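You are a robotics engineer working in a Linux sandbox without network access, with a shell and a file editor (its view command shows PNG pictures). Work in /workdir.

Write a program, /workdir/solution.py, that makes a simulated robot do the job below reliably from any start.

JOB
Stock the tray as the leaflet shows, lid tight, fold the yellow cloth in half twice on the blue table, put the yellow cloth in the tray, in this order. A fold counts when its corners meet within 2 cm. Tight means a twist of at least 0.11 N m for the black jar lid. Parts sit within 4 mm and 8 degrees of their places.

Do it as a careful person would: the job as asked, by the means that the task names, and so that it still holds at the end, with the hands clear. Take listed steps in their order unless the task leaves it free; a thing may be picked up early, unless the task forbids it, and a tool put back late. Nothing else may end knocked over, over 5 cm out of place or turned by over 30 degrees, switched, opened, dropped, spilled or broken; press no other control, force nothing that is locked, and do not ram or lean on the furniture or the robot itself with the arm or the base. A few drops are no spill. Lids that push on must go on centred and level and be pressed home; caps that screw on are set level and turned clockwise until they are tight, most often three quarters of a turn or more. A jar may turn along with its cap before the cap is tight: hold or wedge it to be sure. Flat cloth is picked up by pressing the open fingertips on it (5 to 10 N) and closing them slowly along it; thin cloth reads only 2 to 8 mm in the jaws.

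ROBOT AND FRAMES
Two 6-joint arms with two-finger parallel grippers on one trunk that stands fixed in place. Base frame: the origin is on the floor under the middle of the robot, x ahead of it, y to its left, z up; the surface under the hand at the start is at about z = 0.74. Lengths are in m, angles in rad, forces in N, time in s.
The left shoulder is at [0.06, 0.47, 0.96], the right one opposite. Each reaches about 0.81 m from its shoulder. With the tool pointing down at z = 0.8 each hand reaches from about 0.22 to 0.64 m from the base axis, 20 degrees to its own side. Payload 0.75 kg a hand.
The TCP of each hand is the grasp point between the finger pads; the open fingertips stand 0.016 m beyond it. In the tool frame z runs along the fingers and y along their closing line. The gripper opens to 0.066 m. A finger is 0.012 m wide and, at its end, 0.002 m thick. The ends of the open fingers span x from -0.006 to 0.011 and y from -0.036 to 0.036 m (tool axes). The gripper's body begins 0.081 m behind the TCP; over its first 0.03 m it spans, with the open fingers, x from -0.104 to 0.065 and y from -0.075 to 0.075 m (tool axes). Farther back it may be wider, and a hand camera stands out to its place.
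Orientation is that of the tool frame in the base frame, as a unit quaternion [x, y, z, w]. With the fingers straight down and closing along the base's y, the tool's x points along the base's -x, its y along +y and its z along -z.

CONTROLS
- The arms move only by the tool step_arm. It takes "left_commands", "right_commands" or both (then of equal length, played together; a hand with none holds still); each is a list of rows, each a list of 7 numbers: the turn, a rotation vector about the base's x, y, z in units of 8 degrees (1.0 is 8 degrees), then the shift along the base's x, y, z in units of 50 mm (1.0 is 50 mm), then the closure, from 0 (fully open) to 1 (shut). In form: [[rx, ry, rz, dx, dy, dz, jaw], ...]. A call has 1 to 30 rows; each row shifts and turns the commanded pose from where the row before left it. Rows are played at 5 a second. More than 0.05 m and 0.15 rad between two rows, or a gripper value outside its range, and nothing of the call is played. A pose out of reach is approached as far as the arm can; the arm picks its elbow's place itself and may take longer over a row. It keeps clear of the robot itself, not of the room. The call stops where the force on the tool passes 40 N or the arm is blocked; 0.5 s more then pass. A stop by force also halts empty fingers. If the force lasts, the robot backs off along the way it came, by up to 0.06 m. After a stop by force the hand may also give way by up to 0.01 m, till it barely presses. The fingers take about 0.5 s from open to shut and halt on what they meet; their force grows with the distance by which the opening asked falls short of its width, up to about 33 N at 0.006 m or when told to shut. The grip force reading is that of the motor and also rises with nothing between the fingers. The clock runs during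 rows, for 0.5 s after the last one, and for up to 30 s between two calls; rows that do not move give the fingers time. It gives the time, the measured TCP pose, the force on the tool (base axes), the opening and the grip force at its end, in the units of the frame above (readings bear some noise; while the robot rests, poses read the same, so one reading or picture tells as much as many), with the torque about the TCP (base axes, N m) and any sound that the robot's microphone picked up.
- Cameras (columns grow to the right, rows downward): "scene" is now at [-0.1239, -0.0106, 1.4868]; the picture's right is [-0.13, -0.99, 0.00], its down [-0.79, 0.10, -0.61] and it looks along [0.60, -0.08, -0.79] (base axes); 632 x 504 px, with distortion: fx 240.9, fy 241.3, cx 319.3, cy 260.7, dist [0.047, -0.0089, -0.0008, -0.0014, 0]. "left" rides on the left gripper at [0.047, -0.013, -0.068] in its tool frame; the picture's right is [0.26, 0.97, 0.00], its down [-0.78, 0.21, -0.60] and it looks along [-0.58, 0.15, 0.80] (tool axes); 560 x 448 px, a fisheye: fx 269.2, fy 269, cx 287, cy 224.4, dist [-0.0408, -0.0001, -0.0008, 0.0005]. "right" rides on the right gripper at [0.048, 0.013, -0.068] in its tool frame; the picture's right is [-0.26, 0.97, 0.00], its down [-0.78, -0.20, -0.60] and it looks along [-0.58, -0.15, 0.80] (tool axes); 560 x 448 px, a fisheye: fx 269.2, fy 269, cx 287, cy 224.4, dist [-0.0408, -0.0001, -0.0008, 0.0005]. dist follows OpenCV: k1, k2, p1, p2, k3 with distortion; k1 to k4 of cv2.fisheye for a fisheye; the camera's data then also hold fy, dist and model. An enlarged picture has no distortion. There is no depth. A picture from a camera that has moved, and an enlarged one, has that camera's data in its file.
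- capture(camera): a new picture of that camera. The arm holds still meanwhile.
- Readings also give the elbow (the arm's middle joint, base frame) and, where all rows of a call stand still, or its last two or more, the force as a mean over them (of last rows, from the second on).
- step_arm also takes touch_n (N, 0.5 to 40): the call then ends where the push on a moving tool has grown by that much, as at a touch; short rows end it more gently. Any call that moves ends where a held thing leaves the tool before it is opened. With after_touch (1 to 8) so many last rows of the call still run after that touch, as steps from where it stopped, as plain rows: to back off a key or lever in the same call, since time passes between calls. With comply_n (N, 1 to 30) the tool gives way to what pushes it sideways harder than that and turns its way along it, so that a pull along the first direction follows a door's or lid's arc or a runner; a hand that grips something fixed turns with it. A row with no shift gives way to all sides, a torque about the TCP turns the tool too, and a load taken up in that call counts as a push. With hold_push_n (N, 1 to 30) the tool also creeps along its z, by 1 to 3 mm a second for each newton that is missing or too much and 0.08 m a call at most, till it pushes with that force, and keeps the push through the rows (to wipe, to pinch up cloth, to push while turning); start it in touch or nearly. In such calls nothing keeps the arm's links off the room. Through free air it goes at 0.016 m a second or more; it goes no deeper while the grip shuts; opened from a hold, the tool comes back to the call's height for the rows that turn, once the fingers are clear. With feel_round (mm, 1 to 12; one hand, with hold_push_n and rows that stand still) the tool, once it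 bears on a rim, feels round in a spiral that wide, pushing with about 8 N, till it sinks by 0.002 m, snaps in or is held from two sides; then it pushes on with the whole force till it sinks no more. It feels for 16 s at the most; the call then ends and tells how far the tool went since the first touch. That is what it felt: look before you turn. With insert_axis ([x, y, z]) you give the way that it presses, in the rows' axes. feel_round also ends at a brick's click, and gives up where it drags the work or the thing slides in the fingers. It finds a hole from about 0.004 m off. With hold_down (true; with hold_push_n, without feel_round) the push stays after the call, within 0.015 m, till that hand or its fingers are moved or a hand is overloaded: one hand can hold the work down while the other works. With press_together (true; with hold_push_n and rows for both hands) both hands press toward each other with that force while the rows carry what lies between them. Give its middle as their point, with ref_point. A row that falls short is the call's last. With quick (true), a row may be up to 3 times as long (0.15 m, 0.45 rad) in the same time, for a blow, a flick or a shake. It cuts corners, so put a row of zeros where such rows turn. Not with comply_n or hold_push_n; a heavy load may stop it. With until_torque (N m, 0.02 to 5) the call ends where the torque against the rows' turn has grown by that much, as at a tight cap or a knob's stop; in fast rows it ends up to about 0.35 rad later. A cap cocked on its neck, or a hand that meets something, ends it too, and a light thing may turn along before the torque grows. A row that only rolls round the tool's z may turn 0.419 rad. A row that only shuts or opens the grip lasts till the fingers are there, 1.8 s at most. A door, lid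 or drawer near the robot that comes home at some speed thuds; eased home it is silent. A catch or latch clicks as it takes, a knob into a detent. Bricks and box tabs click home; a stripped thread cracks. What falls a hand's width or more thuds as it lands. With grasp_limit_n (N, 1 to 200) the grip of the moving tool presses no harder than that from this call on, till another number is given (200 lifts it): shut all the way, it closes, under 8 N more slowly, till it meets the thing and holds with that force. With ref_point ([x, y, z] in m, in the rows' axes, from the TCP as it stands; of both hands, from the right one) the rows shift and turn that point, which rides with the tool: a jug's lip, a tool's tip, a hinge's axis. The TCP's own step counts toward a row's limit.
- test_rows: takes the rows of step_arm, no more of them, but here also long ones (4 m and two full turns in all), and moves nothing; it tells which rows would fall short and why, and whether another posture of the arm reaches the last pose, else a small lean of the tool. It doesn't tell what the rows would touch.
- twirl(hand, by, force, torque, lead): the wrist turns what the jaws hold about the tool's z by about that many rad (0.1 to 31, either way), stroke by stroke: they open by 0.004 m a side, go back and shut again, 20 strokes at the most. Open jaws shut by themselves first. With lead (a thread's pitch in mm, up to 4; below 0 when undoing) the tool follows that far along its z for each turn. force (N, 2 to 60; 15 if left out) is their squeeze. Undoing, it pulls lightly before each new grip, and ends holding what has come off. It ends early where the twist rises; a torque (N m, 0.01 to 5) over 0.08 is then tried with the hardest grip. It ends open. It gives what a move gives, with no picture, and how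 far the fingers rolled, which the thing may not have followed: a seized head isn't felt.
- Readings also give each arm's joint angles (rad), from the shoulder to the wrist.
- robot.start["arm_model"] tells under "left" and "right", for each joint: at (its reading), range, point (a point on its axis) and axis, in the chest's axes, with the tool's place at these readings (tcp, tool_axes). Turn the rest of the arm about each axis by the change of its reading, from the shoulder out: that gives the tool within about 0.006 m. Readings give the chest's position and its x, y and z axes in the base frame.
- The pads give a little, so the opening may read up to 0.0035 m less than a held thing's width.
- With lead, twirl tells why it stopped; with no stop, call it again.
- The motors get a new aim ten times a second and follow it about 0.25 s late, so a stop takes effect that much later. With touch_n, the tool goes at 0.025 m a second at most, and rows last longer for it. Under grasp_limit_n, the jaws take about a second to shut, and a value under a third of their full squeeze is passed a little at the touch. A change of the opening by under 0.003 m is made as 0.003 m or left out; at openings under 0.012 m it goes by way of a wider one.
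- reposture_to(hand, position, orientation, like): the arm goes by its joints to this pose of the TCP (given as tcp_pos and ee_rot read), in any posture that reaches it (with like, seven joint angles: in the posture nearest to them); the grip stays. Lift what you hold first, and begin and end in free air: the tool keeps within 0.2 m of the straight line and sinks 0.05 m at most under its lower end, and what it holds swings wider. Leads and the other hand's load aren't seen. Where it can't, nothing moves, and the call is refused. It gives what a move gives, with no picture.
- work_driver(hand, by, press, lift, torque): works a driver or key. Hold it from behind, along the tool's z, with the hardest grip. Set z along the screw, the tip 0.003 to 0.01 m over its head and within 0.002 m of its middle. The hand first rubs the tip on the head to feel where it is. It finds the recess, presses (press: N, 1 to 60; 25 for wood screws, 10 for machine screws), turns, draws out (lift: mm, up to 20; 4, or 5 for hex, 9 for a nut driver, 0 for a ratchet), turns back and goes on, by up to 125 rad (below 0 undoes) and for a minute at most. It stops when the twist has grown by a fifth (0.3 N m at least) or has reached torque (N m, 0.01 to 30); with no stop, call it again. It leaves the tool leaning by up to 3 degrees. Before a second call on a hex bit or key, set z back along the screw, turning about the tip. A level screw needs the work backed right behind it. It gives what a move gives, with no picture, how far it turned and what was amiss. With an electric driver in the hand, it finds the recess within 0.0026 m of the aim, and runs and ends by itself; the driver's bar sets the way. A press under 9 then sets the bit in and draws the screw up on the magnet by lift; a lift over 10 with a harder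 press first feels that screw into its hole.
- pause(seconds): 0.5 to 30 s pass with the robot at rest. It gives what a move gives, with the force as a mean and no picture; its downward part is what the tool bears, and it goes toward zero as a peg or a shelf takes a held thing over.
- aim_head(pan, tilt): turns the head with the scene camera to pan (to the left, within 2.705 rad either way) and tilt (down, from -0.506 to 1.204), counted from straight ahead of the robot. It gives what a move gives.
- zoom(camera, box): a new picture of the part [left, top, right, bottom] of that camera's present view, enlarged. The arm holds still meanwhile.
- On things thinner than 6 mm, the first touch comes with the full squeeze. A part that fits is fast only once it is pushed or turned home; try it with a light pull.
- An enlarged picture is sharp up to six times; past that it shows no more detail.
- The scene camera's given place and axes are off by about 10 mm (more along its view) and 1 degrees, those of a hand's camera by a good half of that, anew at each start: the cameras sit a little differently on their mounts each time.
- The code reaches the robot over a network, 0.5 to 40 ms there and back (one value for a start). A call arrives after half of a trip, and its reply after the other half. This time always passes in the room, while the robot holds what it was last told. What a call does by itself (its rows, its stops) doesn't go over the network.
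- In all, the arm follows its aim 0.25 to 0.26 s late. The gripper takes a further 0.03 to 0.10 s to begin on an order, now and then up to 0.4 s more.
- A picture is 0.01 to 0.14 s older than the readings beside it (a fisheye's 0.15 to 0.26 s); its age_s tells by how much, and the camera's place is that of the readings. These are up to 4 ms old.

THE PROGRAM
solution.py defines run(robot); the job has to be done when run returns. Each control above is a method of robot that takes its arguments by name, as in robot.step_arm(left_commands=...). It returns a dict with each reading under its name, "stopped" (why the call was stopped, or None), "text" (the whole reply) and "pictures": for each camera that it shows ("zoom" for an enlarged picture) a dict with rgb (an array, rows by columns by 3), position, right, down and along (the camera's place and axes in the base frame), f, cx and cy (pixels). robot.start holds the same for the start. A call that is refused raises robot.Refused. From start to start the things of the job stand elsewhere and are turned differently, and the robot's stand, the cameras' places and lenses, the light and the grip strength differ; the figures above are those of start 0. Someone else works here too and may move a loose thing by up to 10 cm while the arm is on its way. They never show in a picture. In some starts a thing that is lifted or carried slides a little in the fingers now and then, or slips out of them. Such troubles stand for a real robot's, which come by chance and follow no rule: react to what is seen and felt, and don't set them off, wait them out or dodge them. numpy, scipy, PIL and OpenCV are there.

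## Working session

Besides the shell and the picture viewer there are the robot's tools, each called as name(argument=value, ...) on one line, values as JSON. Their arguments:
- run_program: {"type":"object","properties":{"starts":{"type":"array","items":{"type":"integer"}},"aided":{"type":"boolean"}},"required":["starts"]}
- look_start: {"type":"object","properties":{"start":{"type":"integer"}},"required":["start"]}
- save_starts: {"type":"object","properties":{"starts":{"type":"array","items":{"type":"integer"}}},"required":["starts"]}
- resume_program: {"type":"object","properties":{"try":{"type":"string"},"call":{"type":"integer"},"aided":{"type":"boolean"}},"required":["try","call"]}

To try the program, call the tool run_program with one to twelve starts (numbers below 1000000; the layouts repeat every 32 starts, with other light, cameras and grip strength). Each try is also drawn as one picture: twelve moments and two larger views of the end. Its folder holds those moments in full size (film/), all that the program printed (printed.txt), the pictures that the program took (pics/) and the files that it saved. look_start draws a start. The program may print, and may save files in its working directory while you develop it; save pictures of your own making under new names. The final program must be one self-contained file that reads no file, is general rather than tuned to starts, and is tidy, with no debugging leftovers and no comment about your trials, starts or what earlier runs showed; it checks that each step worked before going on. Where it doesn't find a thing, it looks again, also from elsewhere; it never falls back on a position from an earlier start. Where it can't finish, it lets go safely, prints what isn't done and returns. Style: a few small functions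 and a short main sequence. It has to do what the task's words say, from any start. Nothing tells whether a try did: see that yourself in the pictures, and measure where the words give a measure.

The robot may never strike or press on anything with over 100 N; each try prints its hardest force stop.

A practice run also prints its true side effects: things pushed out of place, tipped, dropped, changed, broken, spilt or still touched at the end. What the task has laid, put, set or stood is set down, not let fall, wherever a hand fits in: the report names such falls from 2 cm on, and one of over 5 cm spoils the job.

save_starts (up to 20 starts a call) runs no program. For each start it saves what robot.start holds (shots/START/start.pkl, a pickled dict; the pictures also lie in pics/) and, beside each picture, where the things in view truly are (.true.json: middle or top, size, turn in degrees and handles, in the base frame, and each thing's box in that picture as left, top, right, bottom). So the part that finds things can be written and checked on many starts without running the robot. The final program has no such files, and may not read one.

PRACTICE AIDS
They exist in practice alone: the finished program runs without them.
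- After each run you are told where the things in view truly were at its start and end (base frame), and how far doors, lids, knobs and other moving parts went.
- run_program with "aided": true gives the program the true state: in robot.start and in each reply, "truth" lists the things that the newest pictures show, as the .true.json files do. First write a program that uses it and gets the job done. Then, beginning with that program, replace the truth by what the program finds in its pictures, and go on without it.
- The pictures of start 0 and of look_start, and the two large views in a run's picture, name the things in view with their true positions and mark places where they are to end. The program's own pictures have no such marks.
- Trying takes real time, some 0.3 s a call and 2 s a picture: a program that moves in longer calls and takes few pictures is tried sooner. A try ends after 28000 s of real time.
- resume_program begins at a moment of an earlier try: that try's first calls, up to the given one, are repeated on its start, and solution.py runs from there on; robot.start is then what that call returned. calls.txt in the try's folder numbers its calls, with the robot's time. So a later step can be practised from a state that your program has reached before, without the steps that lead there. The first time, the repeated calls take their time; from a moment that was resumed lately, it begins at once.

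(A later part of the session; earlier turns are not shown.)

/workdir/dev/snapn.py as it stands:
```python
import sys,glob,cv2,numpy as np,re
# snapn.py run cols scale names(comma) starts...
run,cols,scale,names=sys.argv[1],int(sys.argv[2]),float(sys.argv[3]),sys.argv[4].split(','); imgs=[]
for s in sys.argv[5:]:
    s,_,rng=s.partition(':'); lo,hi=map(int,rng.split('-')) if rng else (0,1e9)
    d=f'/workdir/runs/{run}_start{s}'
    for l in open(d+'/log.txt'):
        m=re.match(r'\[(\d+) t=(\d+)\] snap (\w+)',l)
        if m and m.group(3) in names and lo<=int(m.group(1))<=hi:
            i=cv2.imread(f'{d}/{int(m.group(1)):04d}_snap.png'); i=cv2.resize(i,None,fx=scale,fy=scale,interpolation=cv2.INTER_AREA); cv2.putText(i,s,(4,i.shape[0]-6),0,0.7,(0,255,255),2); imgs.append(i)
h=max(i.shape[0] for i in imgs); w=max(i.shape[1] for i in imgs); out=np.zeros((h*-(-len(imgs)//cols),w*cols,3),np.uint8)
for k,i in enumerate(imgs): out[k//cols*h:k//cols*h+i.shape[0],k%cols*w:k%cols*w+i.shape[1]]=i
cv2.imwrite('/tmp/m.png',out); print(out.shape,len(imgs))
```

View /tmp/m.png

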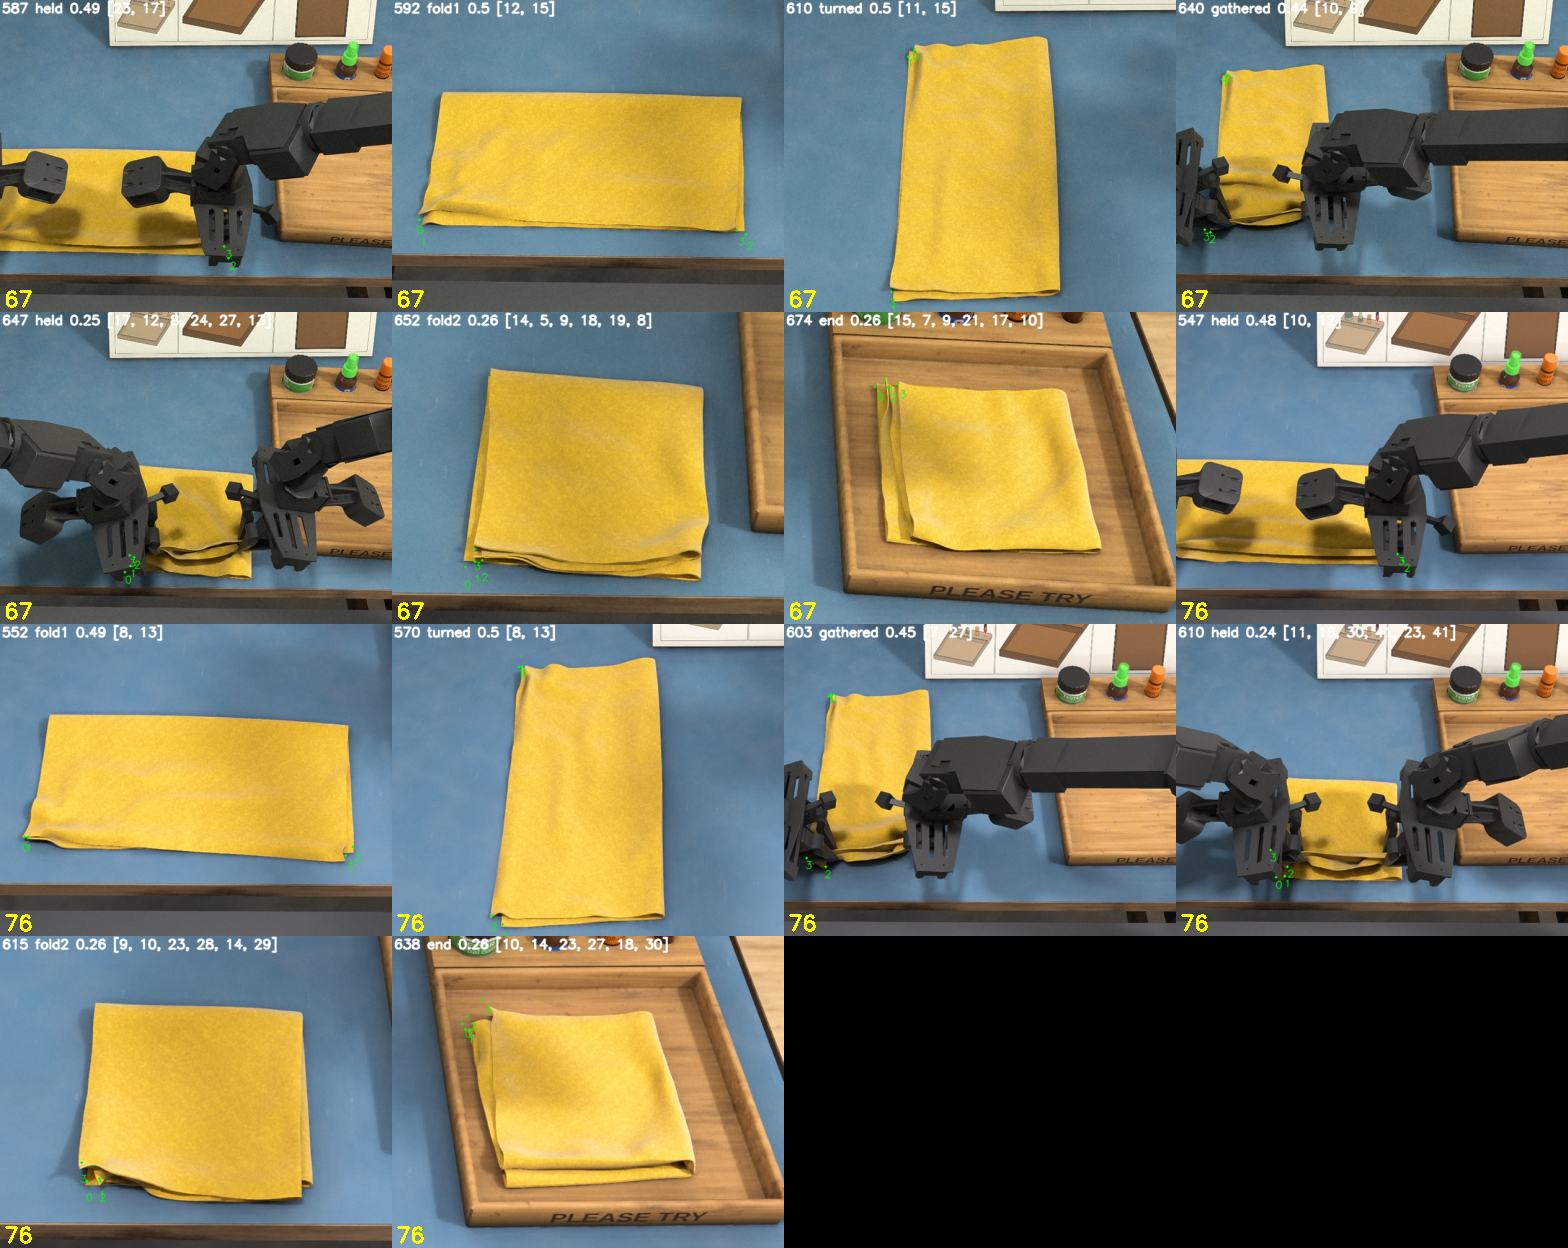

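```bash
cd /workdir; for s in 66 67 69 76 82 83 85 91; do echo $s; grep -E "\] (trailing|strip|snap (lay|held))" runs/039_start$s/log.txt | tail -6 | sed -E 's/\(\[\[.*\]\], [0-9.]+\)//' | cut -c1-190; done
```

```text
66
[625 t=777] trailing 1 0.313 0.013 -180 [-0.244  0.007  0.107] [0.2763 0.0663 0.742 ]
[627 t=781] snap held  [294, 22, 294, 33, 307, 283] [('left', array([0.289, 0.207, 0.75 ]), 0.0016), ('right', array([ 0.288, -0.071,  0.752]), 0.0019)]
[650 t=826] strip 0.481 0.157 0.01 -177 [0.2722 0.0864 0.744 ]
[686 t=880] snap lay  [244, 25, 260, 6, 259, 245] [('left', array([0.505, 0.048, 0.848]), 0.0029), ('right', array([ 0.506, -0.067,  0.848]), 0.0038)]
[686 t=880] trailing 2 0.158 0.005 -174 [-0.217 -0.011  0.104] [ 0.2918 -0.0445  0.744 ]
[688 t=884] snap held  [30, 25, 46, 5, 42, 32] [('left', array([0.303, 0.003, 0.758]), 0.0029), ('right', array([ 0.318, -0.111,  0.755]), 0.0038)]
67
[585 t=776] trailing 1 0.313 0.007 177 [-0.242  0.004  0.11 ] [0.2804 0.0736 0.742 ]
[587 t=780] snap held  [23, 309, 17, 307, 314, 303] [('left', array([0.3  , 0.218, 0.749]), 0.0019), ('right', array([ 0.288, -0.072,  0.75 ]), 0.0015)]
[610 t=825] strip 0.494 0.157 0.005 -178 [0.2735 0.0819 0.744 ]
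[645 t=875] snap lay  [16, 263, 9, 277, 269, 270] [('left', array([0.511, 0.044, 0.849]), 0.0028), ('right', array([ 0.509, -0.067,  0.852]), 0.0025)]
[645 t=875] trailing 2 0.156 0.002 -176 [-0.238 -0.011  0.106] [ 0.2729 -0.0384  0.744 ]
[647 t=879] snap held  [17, 12, 8, 24, 27, 13] [('left', array([0.286, 0.005, 0.758]), 0.0028), ('right', array([ 0.296, -0.1  ,  0.755]), 0.0025)]
69
[525 t=594] snap lay  [319, 265, 308, 252, 404, 409] [('left', array([0.526, 0.3  , 0.847]), 0.0021), ('right', array([0.527, 0.002, 0.849]), 0.0014)]
[525 t=594] trailing 1 0.317 0.014 177 [-0.248  0.003  0.106] [0.2793 0.1657 0.742 ]
[527 t=598] snap held  [312, 15, 304, 20, 319, 297] [('left', array([0.302, 0.313, 0.751]), 0.0021), ('right', array([0.284, 0.019, 0.754]), 0.0014)]
[551 t=644] strip 0.494 0.158 0.006 -179 [0.2736 0.1533 0.744 ]
[587 t=702] snap lay  [271, 9, 270, 18, 265, 277] [('left', array([0.512, 0.123, 0.848]), 0.0024), ('right', array([0.51 , 0.009, 0.851]), 0.0024)]
[587 t=702] trailing 2 0.15 0.039 -174 [-0.239  0.009  0.106] [0.2722 0.0495 0.744 ]
76
[545 t=636] trailing 1 0.316 0.011 178 [-0.248  0.002  0.108] [0.2748 0.0676 0.742 ]
[547 t=640] snap held  [10, 313, 12, 313, 320, 305] [('left', array([0.299, 0.215, 0.75 ]), 0.0018), ('right', array([ 0.28 , -0.079,  0.752]), 0.0018)]
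[570 t=685] strip 0.489 0.155 0.008 -179 [0.2706 0.0846 0.744 ]
[608 t=740] snap lay  [12, 245, 29, 267, 248, 265] [('left', array([0.505, 0.039, 0.848]), 0.0028), ('right', array([ 0.505, -0.069,  0.849]), 0.0077)]
[608 t=740] trailing 2 0.158 0.002 179 [-0.237  0.004  0.105] [ 0.2686 -0.0094  0.744 ]
[610 t=744] snap held  [11, 16, 30, 41, 23, 41] [('left', array([0.287, 0.039, 0.76 ]), 0.0028), ('right', array([ 0.284, -0.07 ,  0.758]), 0.0077)]
82
[460 t=568] trailing 1 0.317 0.011 175 [-0.251  0.001  0.107] [0.2771 0.0808 0.742 ]
[462 t=572] snap held  [311, 21, 298, 20, 311, 299] [('left', array([0.299, 0.221, 0.748]), 0.0018), ('right', array([ 0.276, -0.06 ,  0.752]), 0.0016)]
[485 t=617] strip 0.495 0.158 0.002 -180 [0.2766 0.087  0.744 ]
[522 t=666] snap lay  [252, 19, 265, 6, 260, 256] [('left', array([0.508, 0.045, 0.849]), 0.0023), ('right', array([ 0.506, -0.069,  0.852]), 0.0036)]
[522 t=666] trailing 2 0.157 0.003 -176 [-0.238 -0.015  0.107] [ 0.2702 -0.0445  0.744 ]
[524 t=670] snap held  [8, 16, 26, 10, 22, 11] [('left', array([0.284, 0.002, 0.759]), 0.0021), ('right', array([ 0.297, -0.114,  0.757]), 0.0036)]
83
[662 t=846] snap lay  [254, 300, 265, 309, 417, 382] [('left', array([0.523, 0.249, 0.85 ]), 0.0018), ('right', array([ 0.522, -0.041,  0.853]), 0.0016)]
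[662 t=846] trailing 1 0.314 0.019 -179 [-0.243 -0.003  0.11 ] [0.28   0.0979 0.742 ]
[664 t=850] snap held  [14, 311, 29, 304, 314, 303] [('left', array([0.294, 0.242, 0.749]), 0.0018), ('right', array([ 0.294, -0.047,  0.753]), 0.0016)]
[687 t=894] strip 0.495 0.157 0.005 -177 [0.2721 0.0999 0.744 ]
[723 t=951] snap lay  [120, 201, 167, 260, 195, 315] [('left', array([0.507, 0.073, 0.847]), 0.0081), ('right', array([ 0.504, -0.036,  0.848]), 0.0075)]
[723 t=951] trailing 2 0.203 0.012 171 [-0.239 -0.044  0.104] [0.2623 0.0114 0.744 ]
85
[418 t=495] trailing 1 0.316 0.013 -180 [-0.238  0.004  0.107] [0.287 0.063 0.742]
[420 t=499] snap held  [310, 27, 307, 17, 310, 308] [('left', array([0.301, 0.21 , 0.751]), 0.0019), ('right', array([ 0.3  , -0.082,  0.752]), 0.0019)]
[444 t=543] strip 0.49 0.158 0.011 -179 [0.2758 0.0837 0.744 ]
[480 t=590] snap lay  [268, 9, 249, 21, 270, 247] [('left', array([0.506, 0.044, 0.849]), 0.0026), ('right', array([ 0.508, -0.063,  0.852]), 0.0022)]
[480 t=590] trailing 2 0.157 0.006 -177 [-0.237 -0.008  0.106] [ 0.2706 -0.0281  0.744 ]
[482 t=594] snap held  [35, 10, 25, 20, 39, 24] [('left', array([0.287, 0.019, 0.759]), 0.0026), ('right', array([ 0.293, -0.093,  0.757]), 0.0022)]
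91
[452 t=554] trailing 1 0.313 0.01 177 [-0.246  0.003  0.108] [0.2727 0.0708 0.742 ]
[454 t=558] snap held  [308, 16, 309, 22, 312, 307] [('left', array([0.294, 0.216, 0.752]), 0.0022), ('right', array([ 0.277, -0.076,  0.75 ]), 0.0015)]
[477 t=604] strip 0.493 0.158 0.007 -176 [0.2696 0.0838 0.744 ]
[515 t=653] snap lay  [246, 8, 242, 16, 248, 241] [('left', array([0.503, 0.045, 0.849]), 0.0035), ('right', array([ 0.503, -0.068,  0.849]), 0.0081)]
[515 t=653] trailing 2 0.157 0.002 176 [-0.24   0.005  0.105] [0.264  0.0094 0.744 ]
[517 t=657] snap held  [27, 13, 7, 16, 21, 14] [('left', array([0.285, 0.052, 0.757]), 0.0035), ('right', array([ 0.275, -0.049,  0.756]), 0.0081)]
```

```bash
cd /workdir; python3 dev/snapn.py 039 6 0.42 spread 87 69 83; grep -hE "\] (chord|step|trouble)" runs/039_start87/log.txt | cut -c1-170 | head -40
```

```text
(1272, 1590, 3) 35
[360 t=375] step 0.27 end 0.155 0.009 -164
[360 t=375] chord 11 None None
[379 t=402] step 0.41 end 0.095 0.019 -150
[379 t=402] chord 6.8 [array([0.356, 0.066, 0.742])] (np.float64(1.7254296177862387), 3)
[400 t=442] step 0.62 end 0.315 0.011 -144
[400 t=442] chord 11 None None
[421 t=478] step 0.32 end 0.19 0.022 179
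[421 t=478] chord 11 None None
[444 t=516] step 0.47 end 0.099 0.014 -146
[444 t=516] chord 5.5 [array([0.313, 0.119, 0.742])] (1, 3)
[465 t=552] step 0.53 end 0.259 0.011 -140
[465 t=552] chord 11 None None
[486 t=590] step 0.26 end 0.081 0.019 -140
[486 t=590] chord 11 None None
[510 t=624] step 0.29 end 0.099 0.01 -144
[510 t=624] chord 10.8 [array([0.4275, 0.1282, 0.742 ])] (1, np.float64(4.801239162151707))
[532 t=658] step 0.47 end 0.259 0.022 156
[532 t=658] chord 11 None None
[552 t=691] step 0.35 end 0.176 0.032 -141
[552 t=691] chord 9.9 [array([0.3657, 0.1474, 0.742 ])] (1, np.float64(3.618600084374915))
[574 t=731] step 0.73 end 0.294 0.032 -158
[574 t=731] chord 11 None None
[595 t=763] step 0.41 end 0.1 0.03 174
[595 t=763] chord 11 None None
[617 t=799] step 0.35 end 0.12 0.028 -180
[617 t=799] chord 9.8 [array([0.3571, 0.1269, 0.742 ])] (1, np.float64(2.725240868563387))
[639 t=838] step 0.59 end 0.309 0.016 -141
[639 t=838] chord 10.8 [array([0.3886, 0.1288, 0.742 ]), array([ 0.5705, -0.0737,  0.742 ])] (np.float64(5.311580119889902), np.float64(1.258101922754506))
[678 t=901] step 0.82 end 0.297 0.015 -171
[678 t=901] chord 11 None None
[698 t=932] step 0.25 end 0.114 0.016 -145
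[698 t=932] chord 10.3 [array([0.4186, 0.1325, 0.742 ])] (1, np.float64(5.392267092026491))
[719 t=964] trouble the cloth could not be spread out
```

View /tmp/m.png

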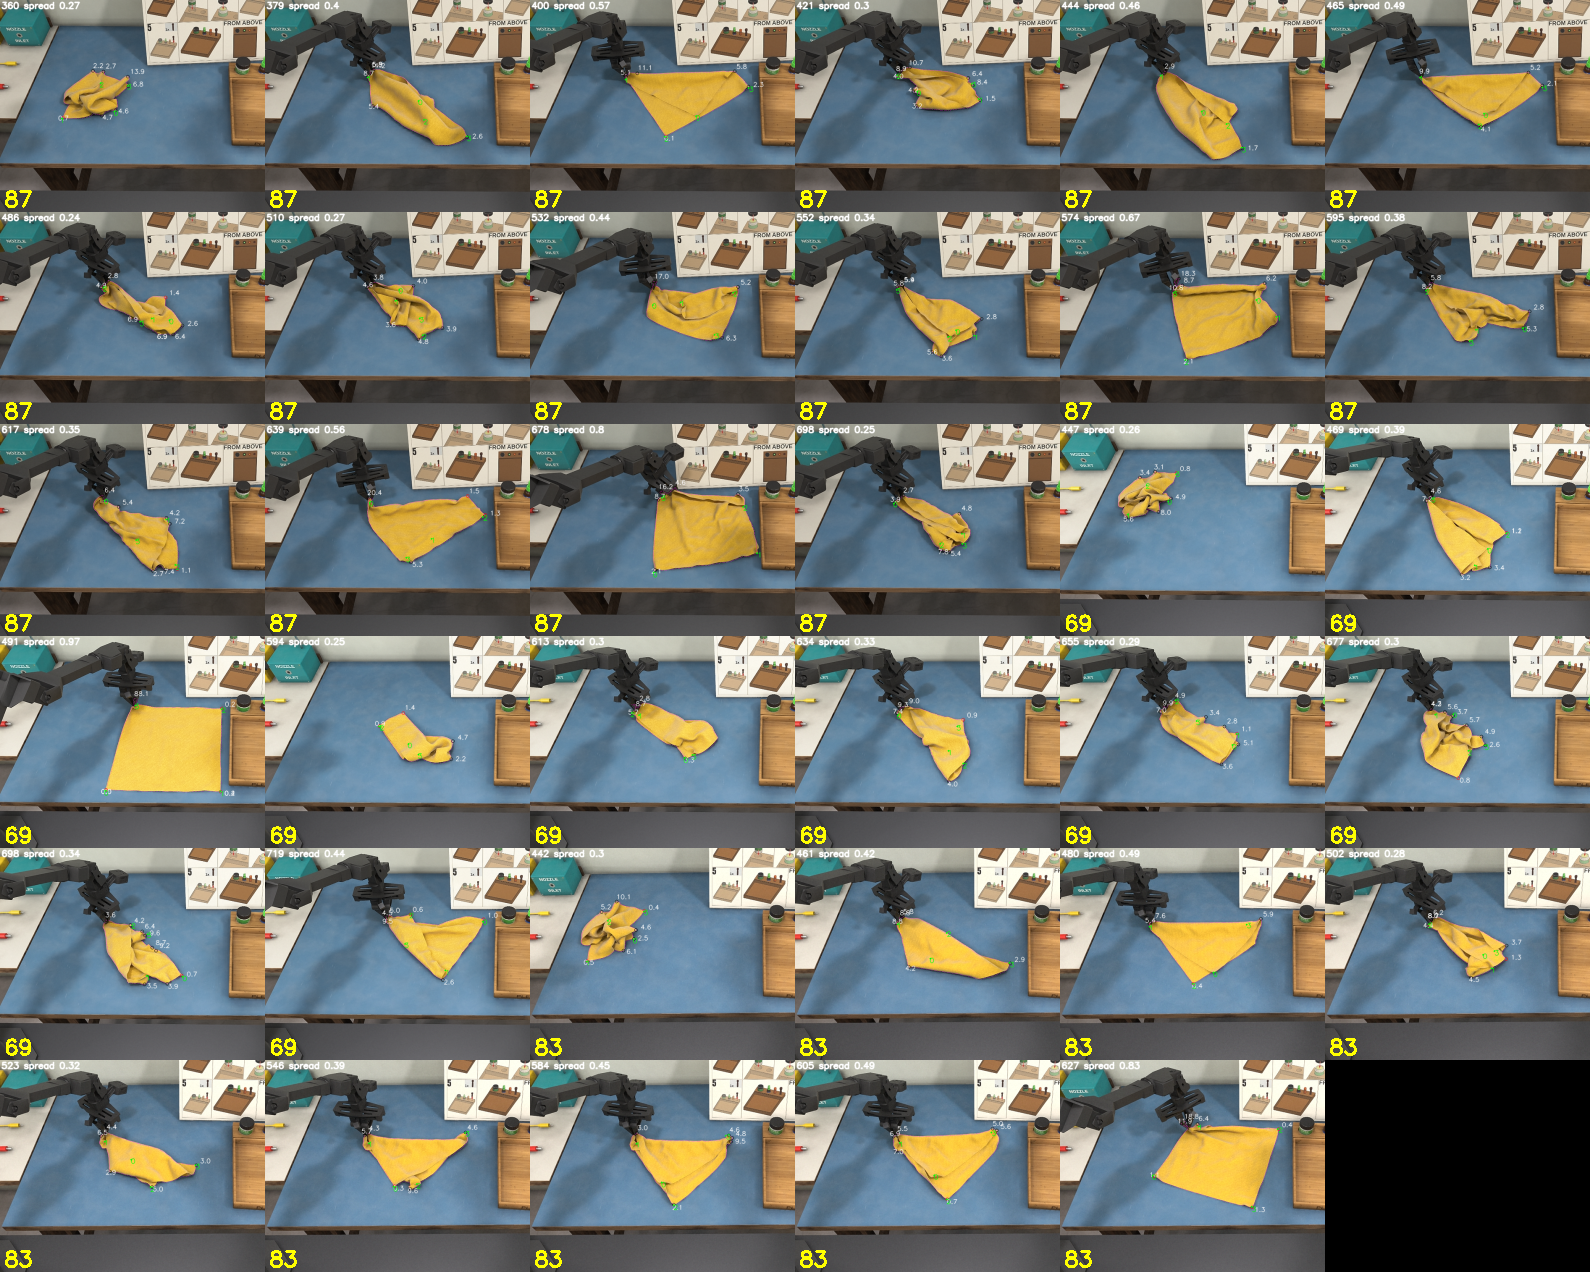

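```bash
cd /workdir; grep -B7 "could not be carried" runs/039_start66/log.txt | cut -c1-260; echo; grep -B7 "could not be carried" runs/039_start76/log.txt | cut -c1-260; grep -hoE "stopped in row [0-9]+.*" runs/039_*/log.txt runs/040_*/log.txt | sed -E 's/[0-9.]+/N/g' | cut -c1-140 | sort | uniq -c | sort -rn | head
```

```text
[540 t=644] move right [ 0.4448 -0.0171  0.7669] [-1.8  1.1 -2.6 -0.4  0.4  0.1] [ 9.7 11.1 -5.7] 0.0022 
[542 t=644] pinch right [ 0.4712 -0.0247  0.742 ] -23 [ 0.1   0.33 -0.94] width 0.0022 0 tips [ 0.4442 -0.0117  0.7491] truth ([[0.357, 0.12, 0.751], [0.385, 0.008, 0.743], [0.483, 0.263, 0.741], [0.531, 0.054, 0.752]], 0.38)
[542 t=644] apart 0.149 -33
[543 t=648] move2 left [0.2146 0.0579 1.076 ] [20.  12.4  7.2 -0.8 -0.9  3.2] [6.8 2.8 6.5] 0.0019 
[543 t=648] move2 right [ 0.2167 -0.0883  1.076 ] [-1.2 -4.6  4.8  0.2 -0.4  2.8] [ 0.1 -3.   3. ] 0.0022 
[544 t=652] move2 left [0.5071 0.0601 0.8659] [-22.3  -8.2  -7.1   1.7   1.   -2.5] [-10.7  11.5   0.3] 0.0019 
[544 t=652] move2 right [ 0.5097 -0.0899  0.8661] [ 0.3  3.1 -2.6  0.3  0.2 -2.8] [-10.3  -9.2   0.3] 0.0022 
[544 t=652] trouble the cloth could not be carried

[458 t=516] off [4.2 7.4 1.7]
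[459 t=517] move left [0.545  0.2249 0.766 ] [-0.5  7.5 -7.   0.5  0.9  0.7] [-11.6   5.5   3.5] 0.0066 
[460 t=517] move left [0.5489 0.2311 0.7667] [-0.9  0.1 -1.   0.1  0.2  0.2] [-11.9   5.5   2.4] 0.0066 
[461 t=518] move left [0.5405 0.2262 0.7663] [ 0.2  0.2 -2.4  0.   0.2 -0.1] [13.3 -7.  -3.6] 0.007 
[463 t=519] pinch left [0.5187 0.2075 0.742 ] -142 [ 0.03  0.02 -1.  ] width 0.007 0 tips [0.5401 0.2284 0.7479] truth ([[0.442, 0.251, 0.741], [0.391, 0.399, 0.742], [0.521, 0.323, 0.774], [0.542, 0.223, 0.754]], 0.28)
[464 t=521] move2 left [0.5086 0.2642 1.006 ] [-2.3 -0.8 -2.3 -0.  -0.1  0.2] [ 1.1 -1.2 -3.7] 0.007 
[465 t=523] move2 left [0.5575 0.2311 0.776 ] [-106.2  -65.2  308.4  -15.8   -9.1  -10.2] [ 1.2 -1.2  1.7] 0.0 stopped in row 5 (left hand): the held thing left the tool; the commanded pose is now the measured one
[465 t=523] trouble the cloth could not be carried
     10 stopped in row N (right hand): the torque grew by the amount asked; t
      9 stopped in row N (left hand): the force on the tool passed its limit at N N (the readings are from after the stop); the commanded pose is no
      3 stopped in row N (right hand): the force on the tool passed its limit
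      2 stopped in row N (right hand): the force on the tool passed its limit 
      1 stopped in row N (right hand): the held thing left the tool; the commanded pose is now the measured one
      1 stopped in row N (right hand): the force on the tool passed its limit at N N (the readings are from after the stop) (hand on the other arm);
      1 stopped in row N (right hand) twist N N F [N N N] moved [  N -N  -N] w N jar N lid N N tray [N, -N] -N
      1 stopped in row N (right hand) twist -N -N F [N N N] moved [ N -N   N] w N jar N lid N N tray [N, -N] -N
      1 stopped in row N (left hand): the held thing left the tool; the commanded pose is now the measured one
      1 stopped in row N (left hand): the force 
```

```bash
cd /workdir; grep -h -B2 "snap held" runs/039_*/log.txt | grep move2 | cut -c1-150; grep -h "force on the tool passed" runs/039_*/log.txt | cut -c1-170
```

```text
[626 t=781] move2 left [0.2869 0.2071 0.766 ] [ 1.7 -2.1 -0.1 -0.  -0.1 -0. ] [ 0.8 -1.4  4.1] 0.0016 
[626 t=781] move2 right [ 0.2877 -0.0744  0.766 ] [-0.1  5.2  1.6  0.4 -0.3 -0. ] [1.3 1.4 4.4] 0.0019 
[687 t=884] move2 left [0.2996 0.0114 0.7706] [ 2.6 -1.3  2.2 -0.2 -0.1  0. ] [ 0.5 -2.4  3.6] 0.0029 
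[687 t=884] move2 right [ 0.3138 -0.1159  0.7706] [ 4.3 -2.1 -0.7  0.1 -0.6 -0.1] [0.9 1.7 4.3] 0.0038 
[586 t=780] move2 left [0.2978 0.2177 0.766 ] [ 2.4 -1.8 -1.4 -0.4 -0.6  0.2] [ 1.5 -1.6  2.3] 0.0019 
[586 t=780] move2 right [ 0.285  -0.0714  0.766 ] [ 3.2  1.7  0.5  0.4 -0.4  0.1] [1.6 1.3 3.5] 0.0015 
[646 t=879] move2 left [0.2832 0.0165 0.7706] [ 2.7 -4.7  1.5 -0.6 -0.2  0.1] [ 1.6 -1.7  3.1] 0.0028 
[646 t=879] move2 right [ 0.2915 -0.1072  0.7706] [ 5.2  0.3 -1.4  0.3  0.  -0.1] [1.6 0.5 3.1] 0.0025 
[526 t=598] move2 left [0.2974 0.312  0.766 ] [ 4.5 -1.3  1.1 -0.6 -0.2  0.1] [ 1.6 -1.4  4.4] 0.0021 
[526 t=598] move2 right [0.2832 0.0183 0.766 ] [ 0.7  2.9  3.6  0.8 -0.5  0.4] [0.9 2.5 2.1] 0.0014 
[546 t=640] move2 left [0.2921 0.2137 0.766 ] [ 7.  -0.2 -0.3  0.1 -0.3 -0.1] [ 1.1 -1.2  3. ] 0.0018 
[546 t=640] move2 right [ 0.2796 -0.0794  0.766 ] [0.2 2.1 2.  0.  0.1 0.1] [0.4 1.2 3.5] 0.0018 
[609 t=744] move2 left [0.283  0.0451 0.7706] [ 3.7  0.6  3.7 -0.3 -0.4 -0.1] [ 1.3 -3.1  3.4] 0.0028 
[609 t=744] move2 right [ 0.2819 -0.078   0.7706] [ 2.5  0.6  2.2  0.3  0.2 -0.3] [0.7 3.3 3.8] 0.0077 
[461 t=572] move2 left [0.2996 0.2202 0.766 ] [-0.6 -1.3 -2.  -0.2 -0.  -0.2] [0.  0.  3.7] 0.0018 
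[461 t=572] move2 right [ 0.2766 -0.0603  0.766 ] [-0.4  2.1  2.3  0.2 -0.1  0.1] [0.7 0.9 2.6] 0.0016 
[523 t=670] move2 left [0.2802 0.0108 0.7706] [ 3.  -2.1  3.4 -0.7 -0.4 -0.1] [ 1.8 -4.5  4.1] 0.0021 
[523 t=670] move2 right [ 0.29   -0.1215  0.7706] [ 7.   0.8  0.5  0.3 -0.3 -0.4] [0.5 3.4 3.1] 0.0036 
[663 t=850] move2 left [0.289  0.2417 0.766 ] [ 5.4 -1.6 -0.9 -0.3 -0.3 -0.3] [ 1.1 -1.8  3.9] 0.0018 
[663 t=850] move2 right [ 0.293  -0.0457  0.766 ] [ 1.1  0.2  3.   0.3 -0.1 -0.2] [0.1 2.  2.9] 0.0016 
[419 t=499] move2 left [0.298  0.2082 0.766 ] [ 3.4 -0.6  1.4 -0.3 -0.   0.3] [ 1.6 -1.9  3.3] 0.0019 
[419 t=499] move2 right [ 0.2981 -0.0823  0.766 ] [ 1.4  2.   2.2  0.2 -0.3 -0.1] [1.4 1.5 3.2] 0.0019 
[481 t=594] move2 left [0.2822 0.0267 0.7706] [ 4.2 -1.1  3.2 -0.6 -0.5 -0.3] [ 0.7 -3.3  3.5] 0.0026 
[481 t=594] move2 right [ 0.2878 -0.0987  0.7706] [ 5.1 -0.7  1.3  0.2 -0.   0.2] [0.4 3.5 3.5] 0.0022 
[453 t=558] move2 left [0.2903 0.2153 0.766 ] [ 3.1 -1.5  1.6 -0.2  0.1  0. ] [ 0.8 -0.8  3.6] 0.0022 
[453 t=558] move2 right [ 0.2769 -0.0747  0.766 ] [ 0.3  0.7  0.4  0.4 -0.  -0.4] [0.8 1.2 3.4] 0.0015 
[516 t=657] move2 left [0.2816 0.0628 0.7706] [ 3.2 -3.9  0.5 -0.6 -0.5  0.5] [ 0.9 -1.9  2.7] 0.0035 
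[516 t=657] move2 right [ 0.2734 -0.0592  0.7706] [ 1.5  3.   0.2  0.2 -0.3  0.1] [0.9 1.7 3. ] 0.0081 
[546 t=654] move2 right [ 0.4979 -0.0969  0.9628] [  2.2  -3.9 -80.8  -3.7   3.8  -0.2] [6.5 4.7 3.1] 0.0403 stopped in row 9 (right hand): the force on the tool passed i
[415 t=448] press right [ 0.6679 -0.1302  0.7951] [7.7 4.7 6. ] [-0.3, 0.27, 0.0] 0.0426 stopped in row 8 (right hand): the force on the tool passed its limit 
[454 t=488] press right [ 0.6681 -0.1291  0.7949] [-4.1 -2.7  4.9] [0.02, -0.05, 0.07] 0.0426 stopped in row 11 (right hand): the force on the tool passed its limit
[473 t=508] press right [ 0.6744 -0.1255  0.7972] [15.1  7.4  1.6] [-0.24, 0.18, 0.03] 0.0416 stopped in row 6 (right hand): the force on the tool passed its limit 
[79 t=86] move left [0.3098 0.0784 0.7921] [ 3.3 -2.2  4.1 -0.3 -0.3  0.3] [ 4.2 -6.3  2.1] 0.0366 stopped in row 1 (left hand): the force on the tool passed its limit at
[90 t=94] move left [0.3116 0.0746 0.788 ] [ 1.8 -3.4 10.1 -1.  -0.3  0. ] [-2.4  3.5  1.9] 0.0365 stopped in row 1 (left hand): the force on the tool passed its limit at
[101 t=101] move left [0.3113 0.0746 0.7887] [ 1.9 -3.4  9.2 -0.8 -0.3  0.3] [-3.7  3.9  2. ] 0.0366 stopped in row 1 (left hand): the force on the tool passed its limit 
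[108 t=106] move left [0.3113 0.0746 0.7938] [ 0.6 -1.8  3.8 -0.2  0.1  0.3] [-1.9  2.3  1.5] 0.0366 stopped in row 1 (left hand): the force on the tool passed its limit 
[115 t=110] move left [0.3116 0.0746 0.7873] [ 2.6 -4.2 10.4 -1.2 -0.5  0. ] [-1.   0.   0.8] 0.0366 stopped in row 1 (left hand): the force on the tool passed its limit 
[129 t=120] move left [0.3874 0.1601 0.788 ] [ 5.2 -1.   8.7 -0.9 -0.9  0.5] [ 4.4 -5.4  2.3] 0.0366 stopped in row 1 (left hand): the force on the tool passed its limit 
[141 t=128] move left [0.3876 0.1599 0.7903] [ 2.6 -1.7  6.5 -0.5 -0.5  0.2] [ 1.4 -0.2  1.3] 0.0366 stopped in row 1 (left hand): the force on the tool passed its limit 
[154 t=137] move left [0.3887 0.1591 0.7903] [ 2.9 -3.1  7.2 -0.8 -0.6 -0.2] [ 6.9 -6.3  1.8] 0.0366 stopped in row 1 (left hand): the force on the tool passed its limit 
[165 t=144] move left [0.3894 0.1589 0.7897] [ 3.2 -3.1  7.9 -0.9 -1.   0.2] [ 2.  -0.5  2.2] 0.0366 stopped in row 1 (left hand): the force on the tool passed its limit 
```

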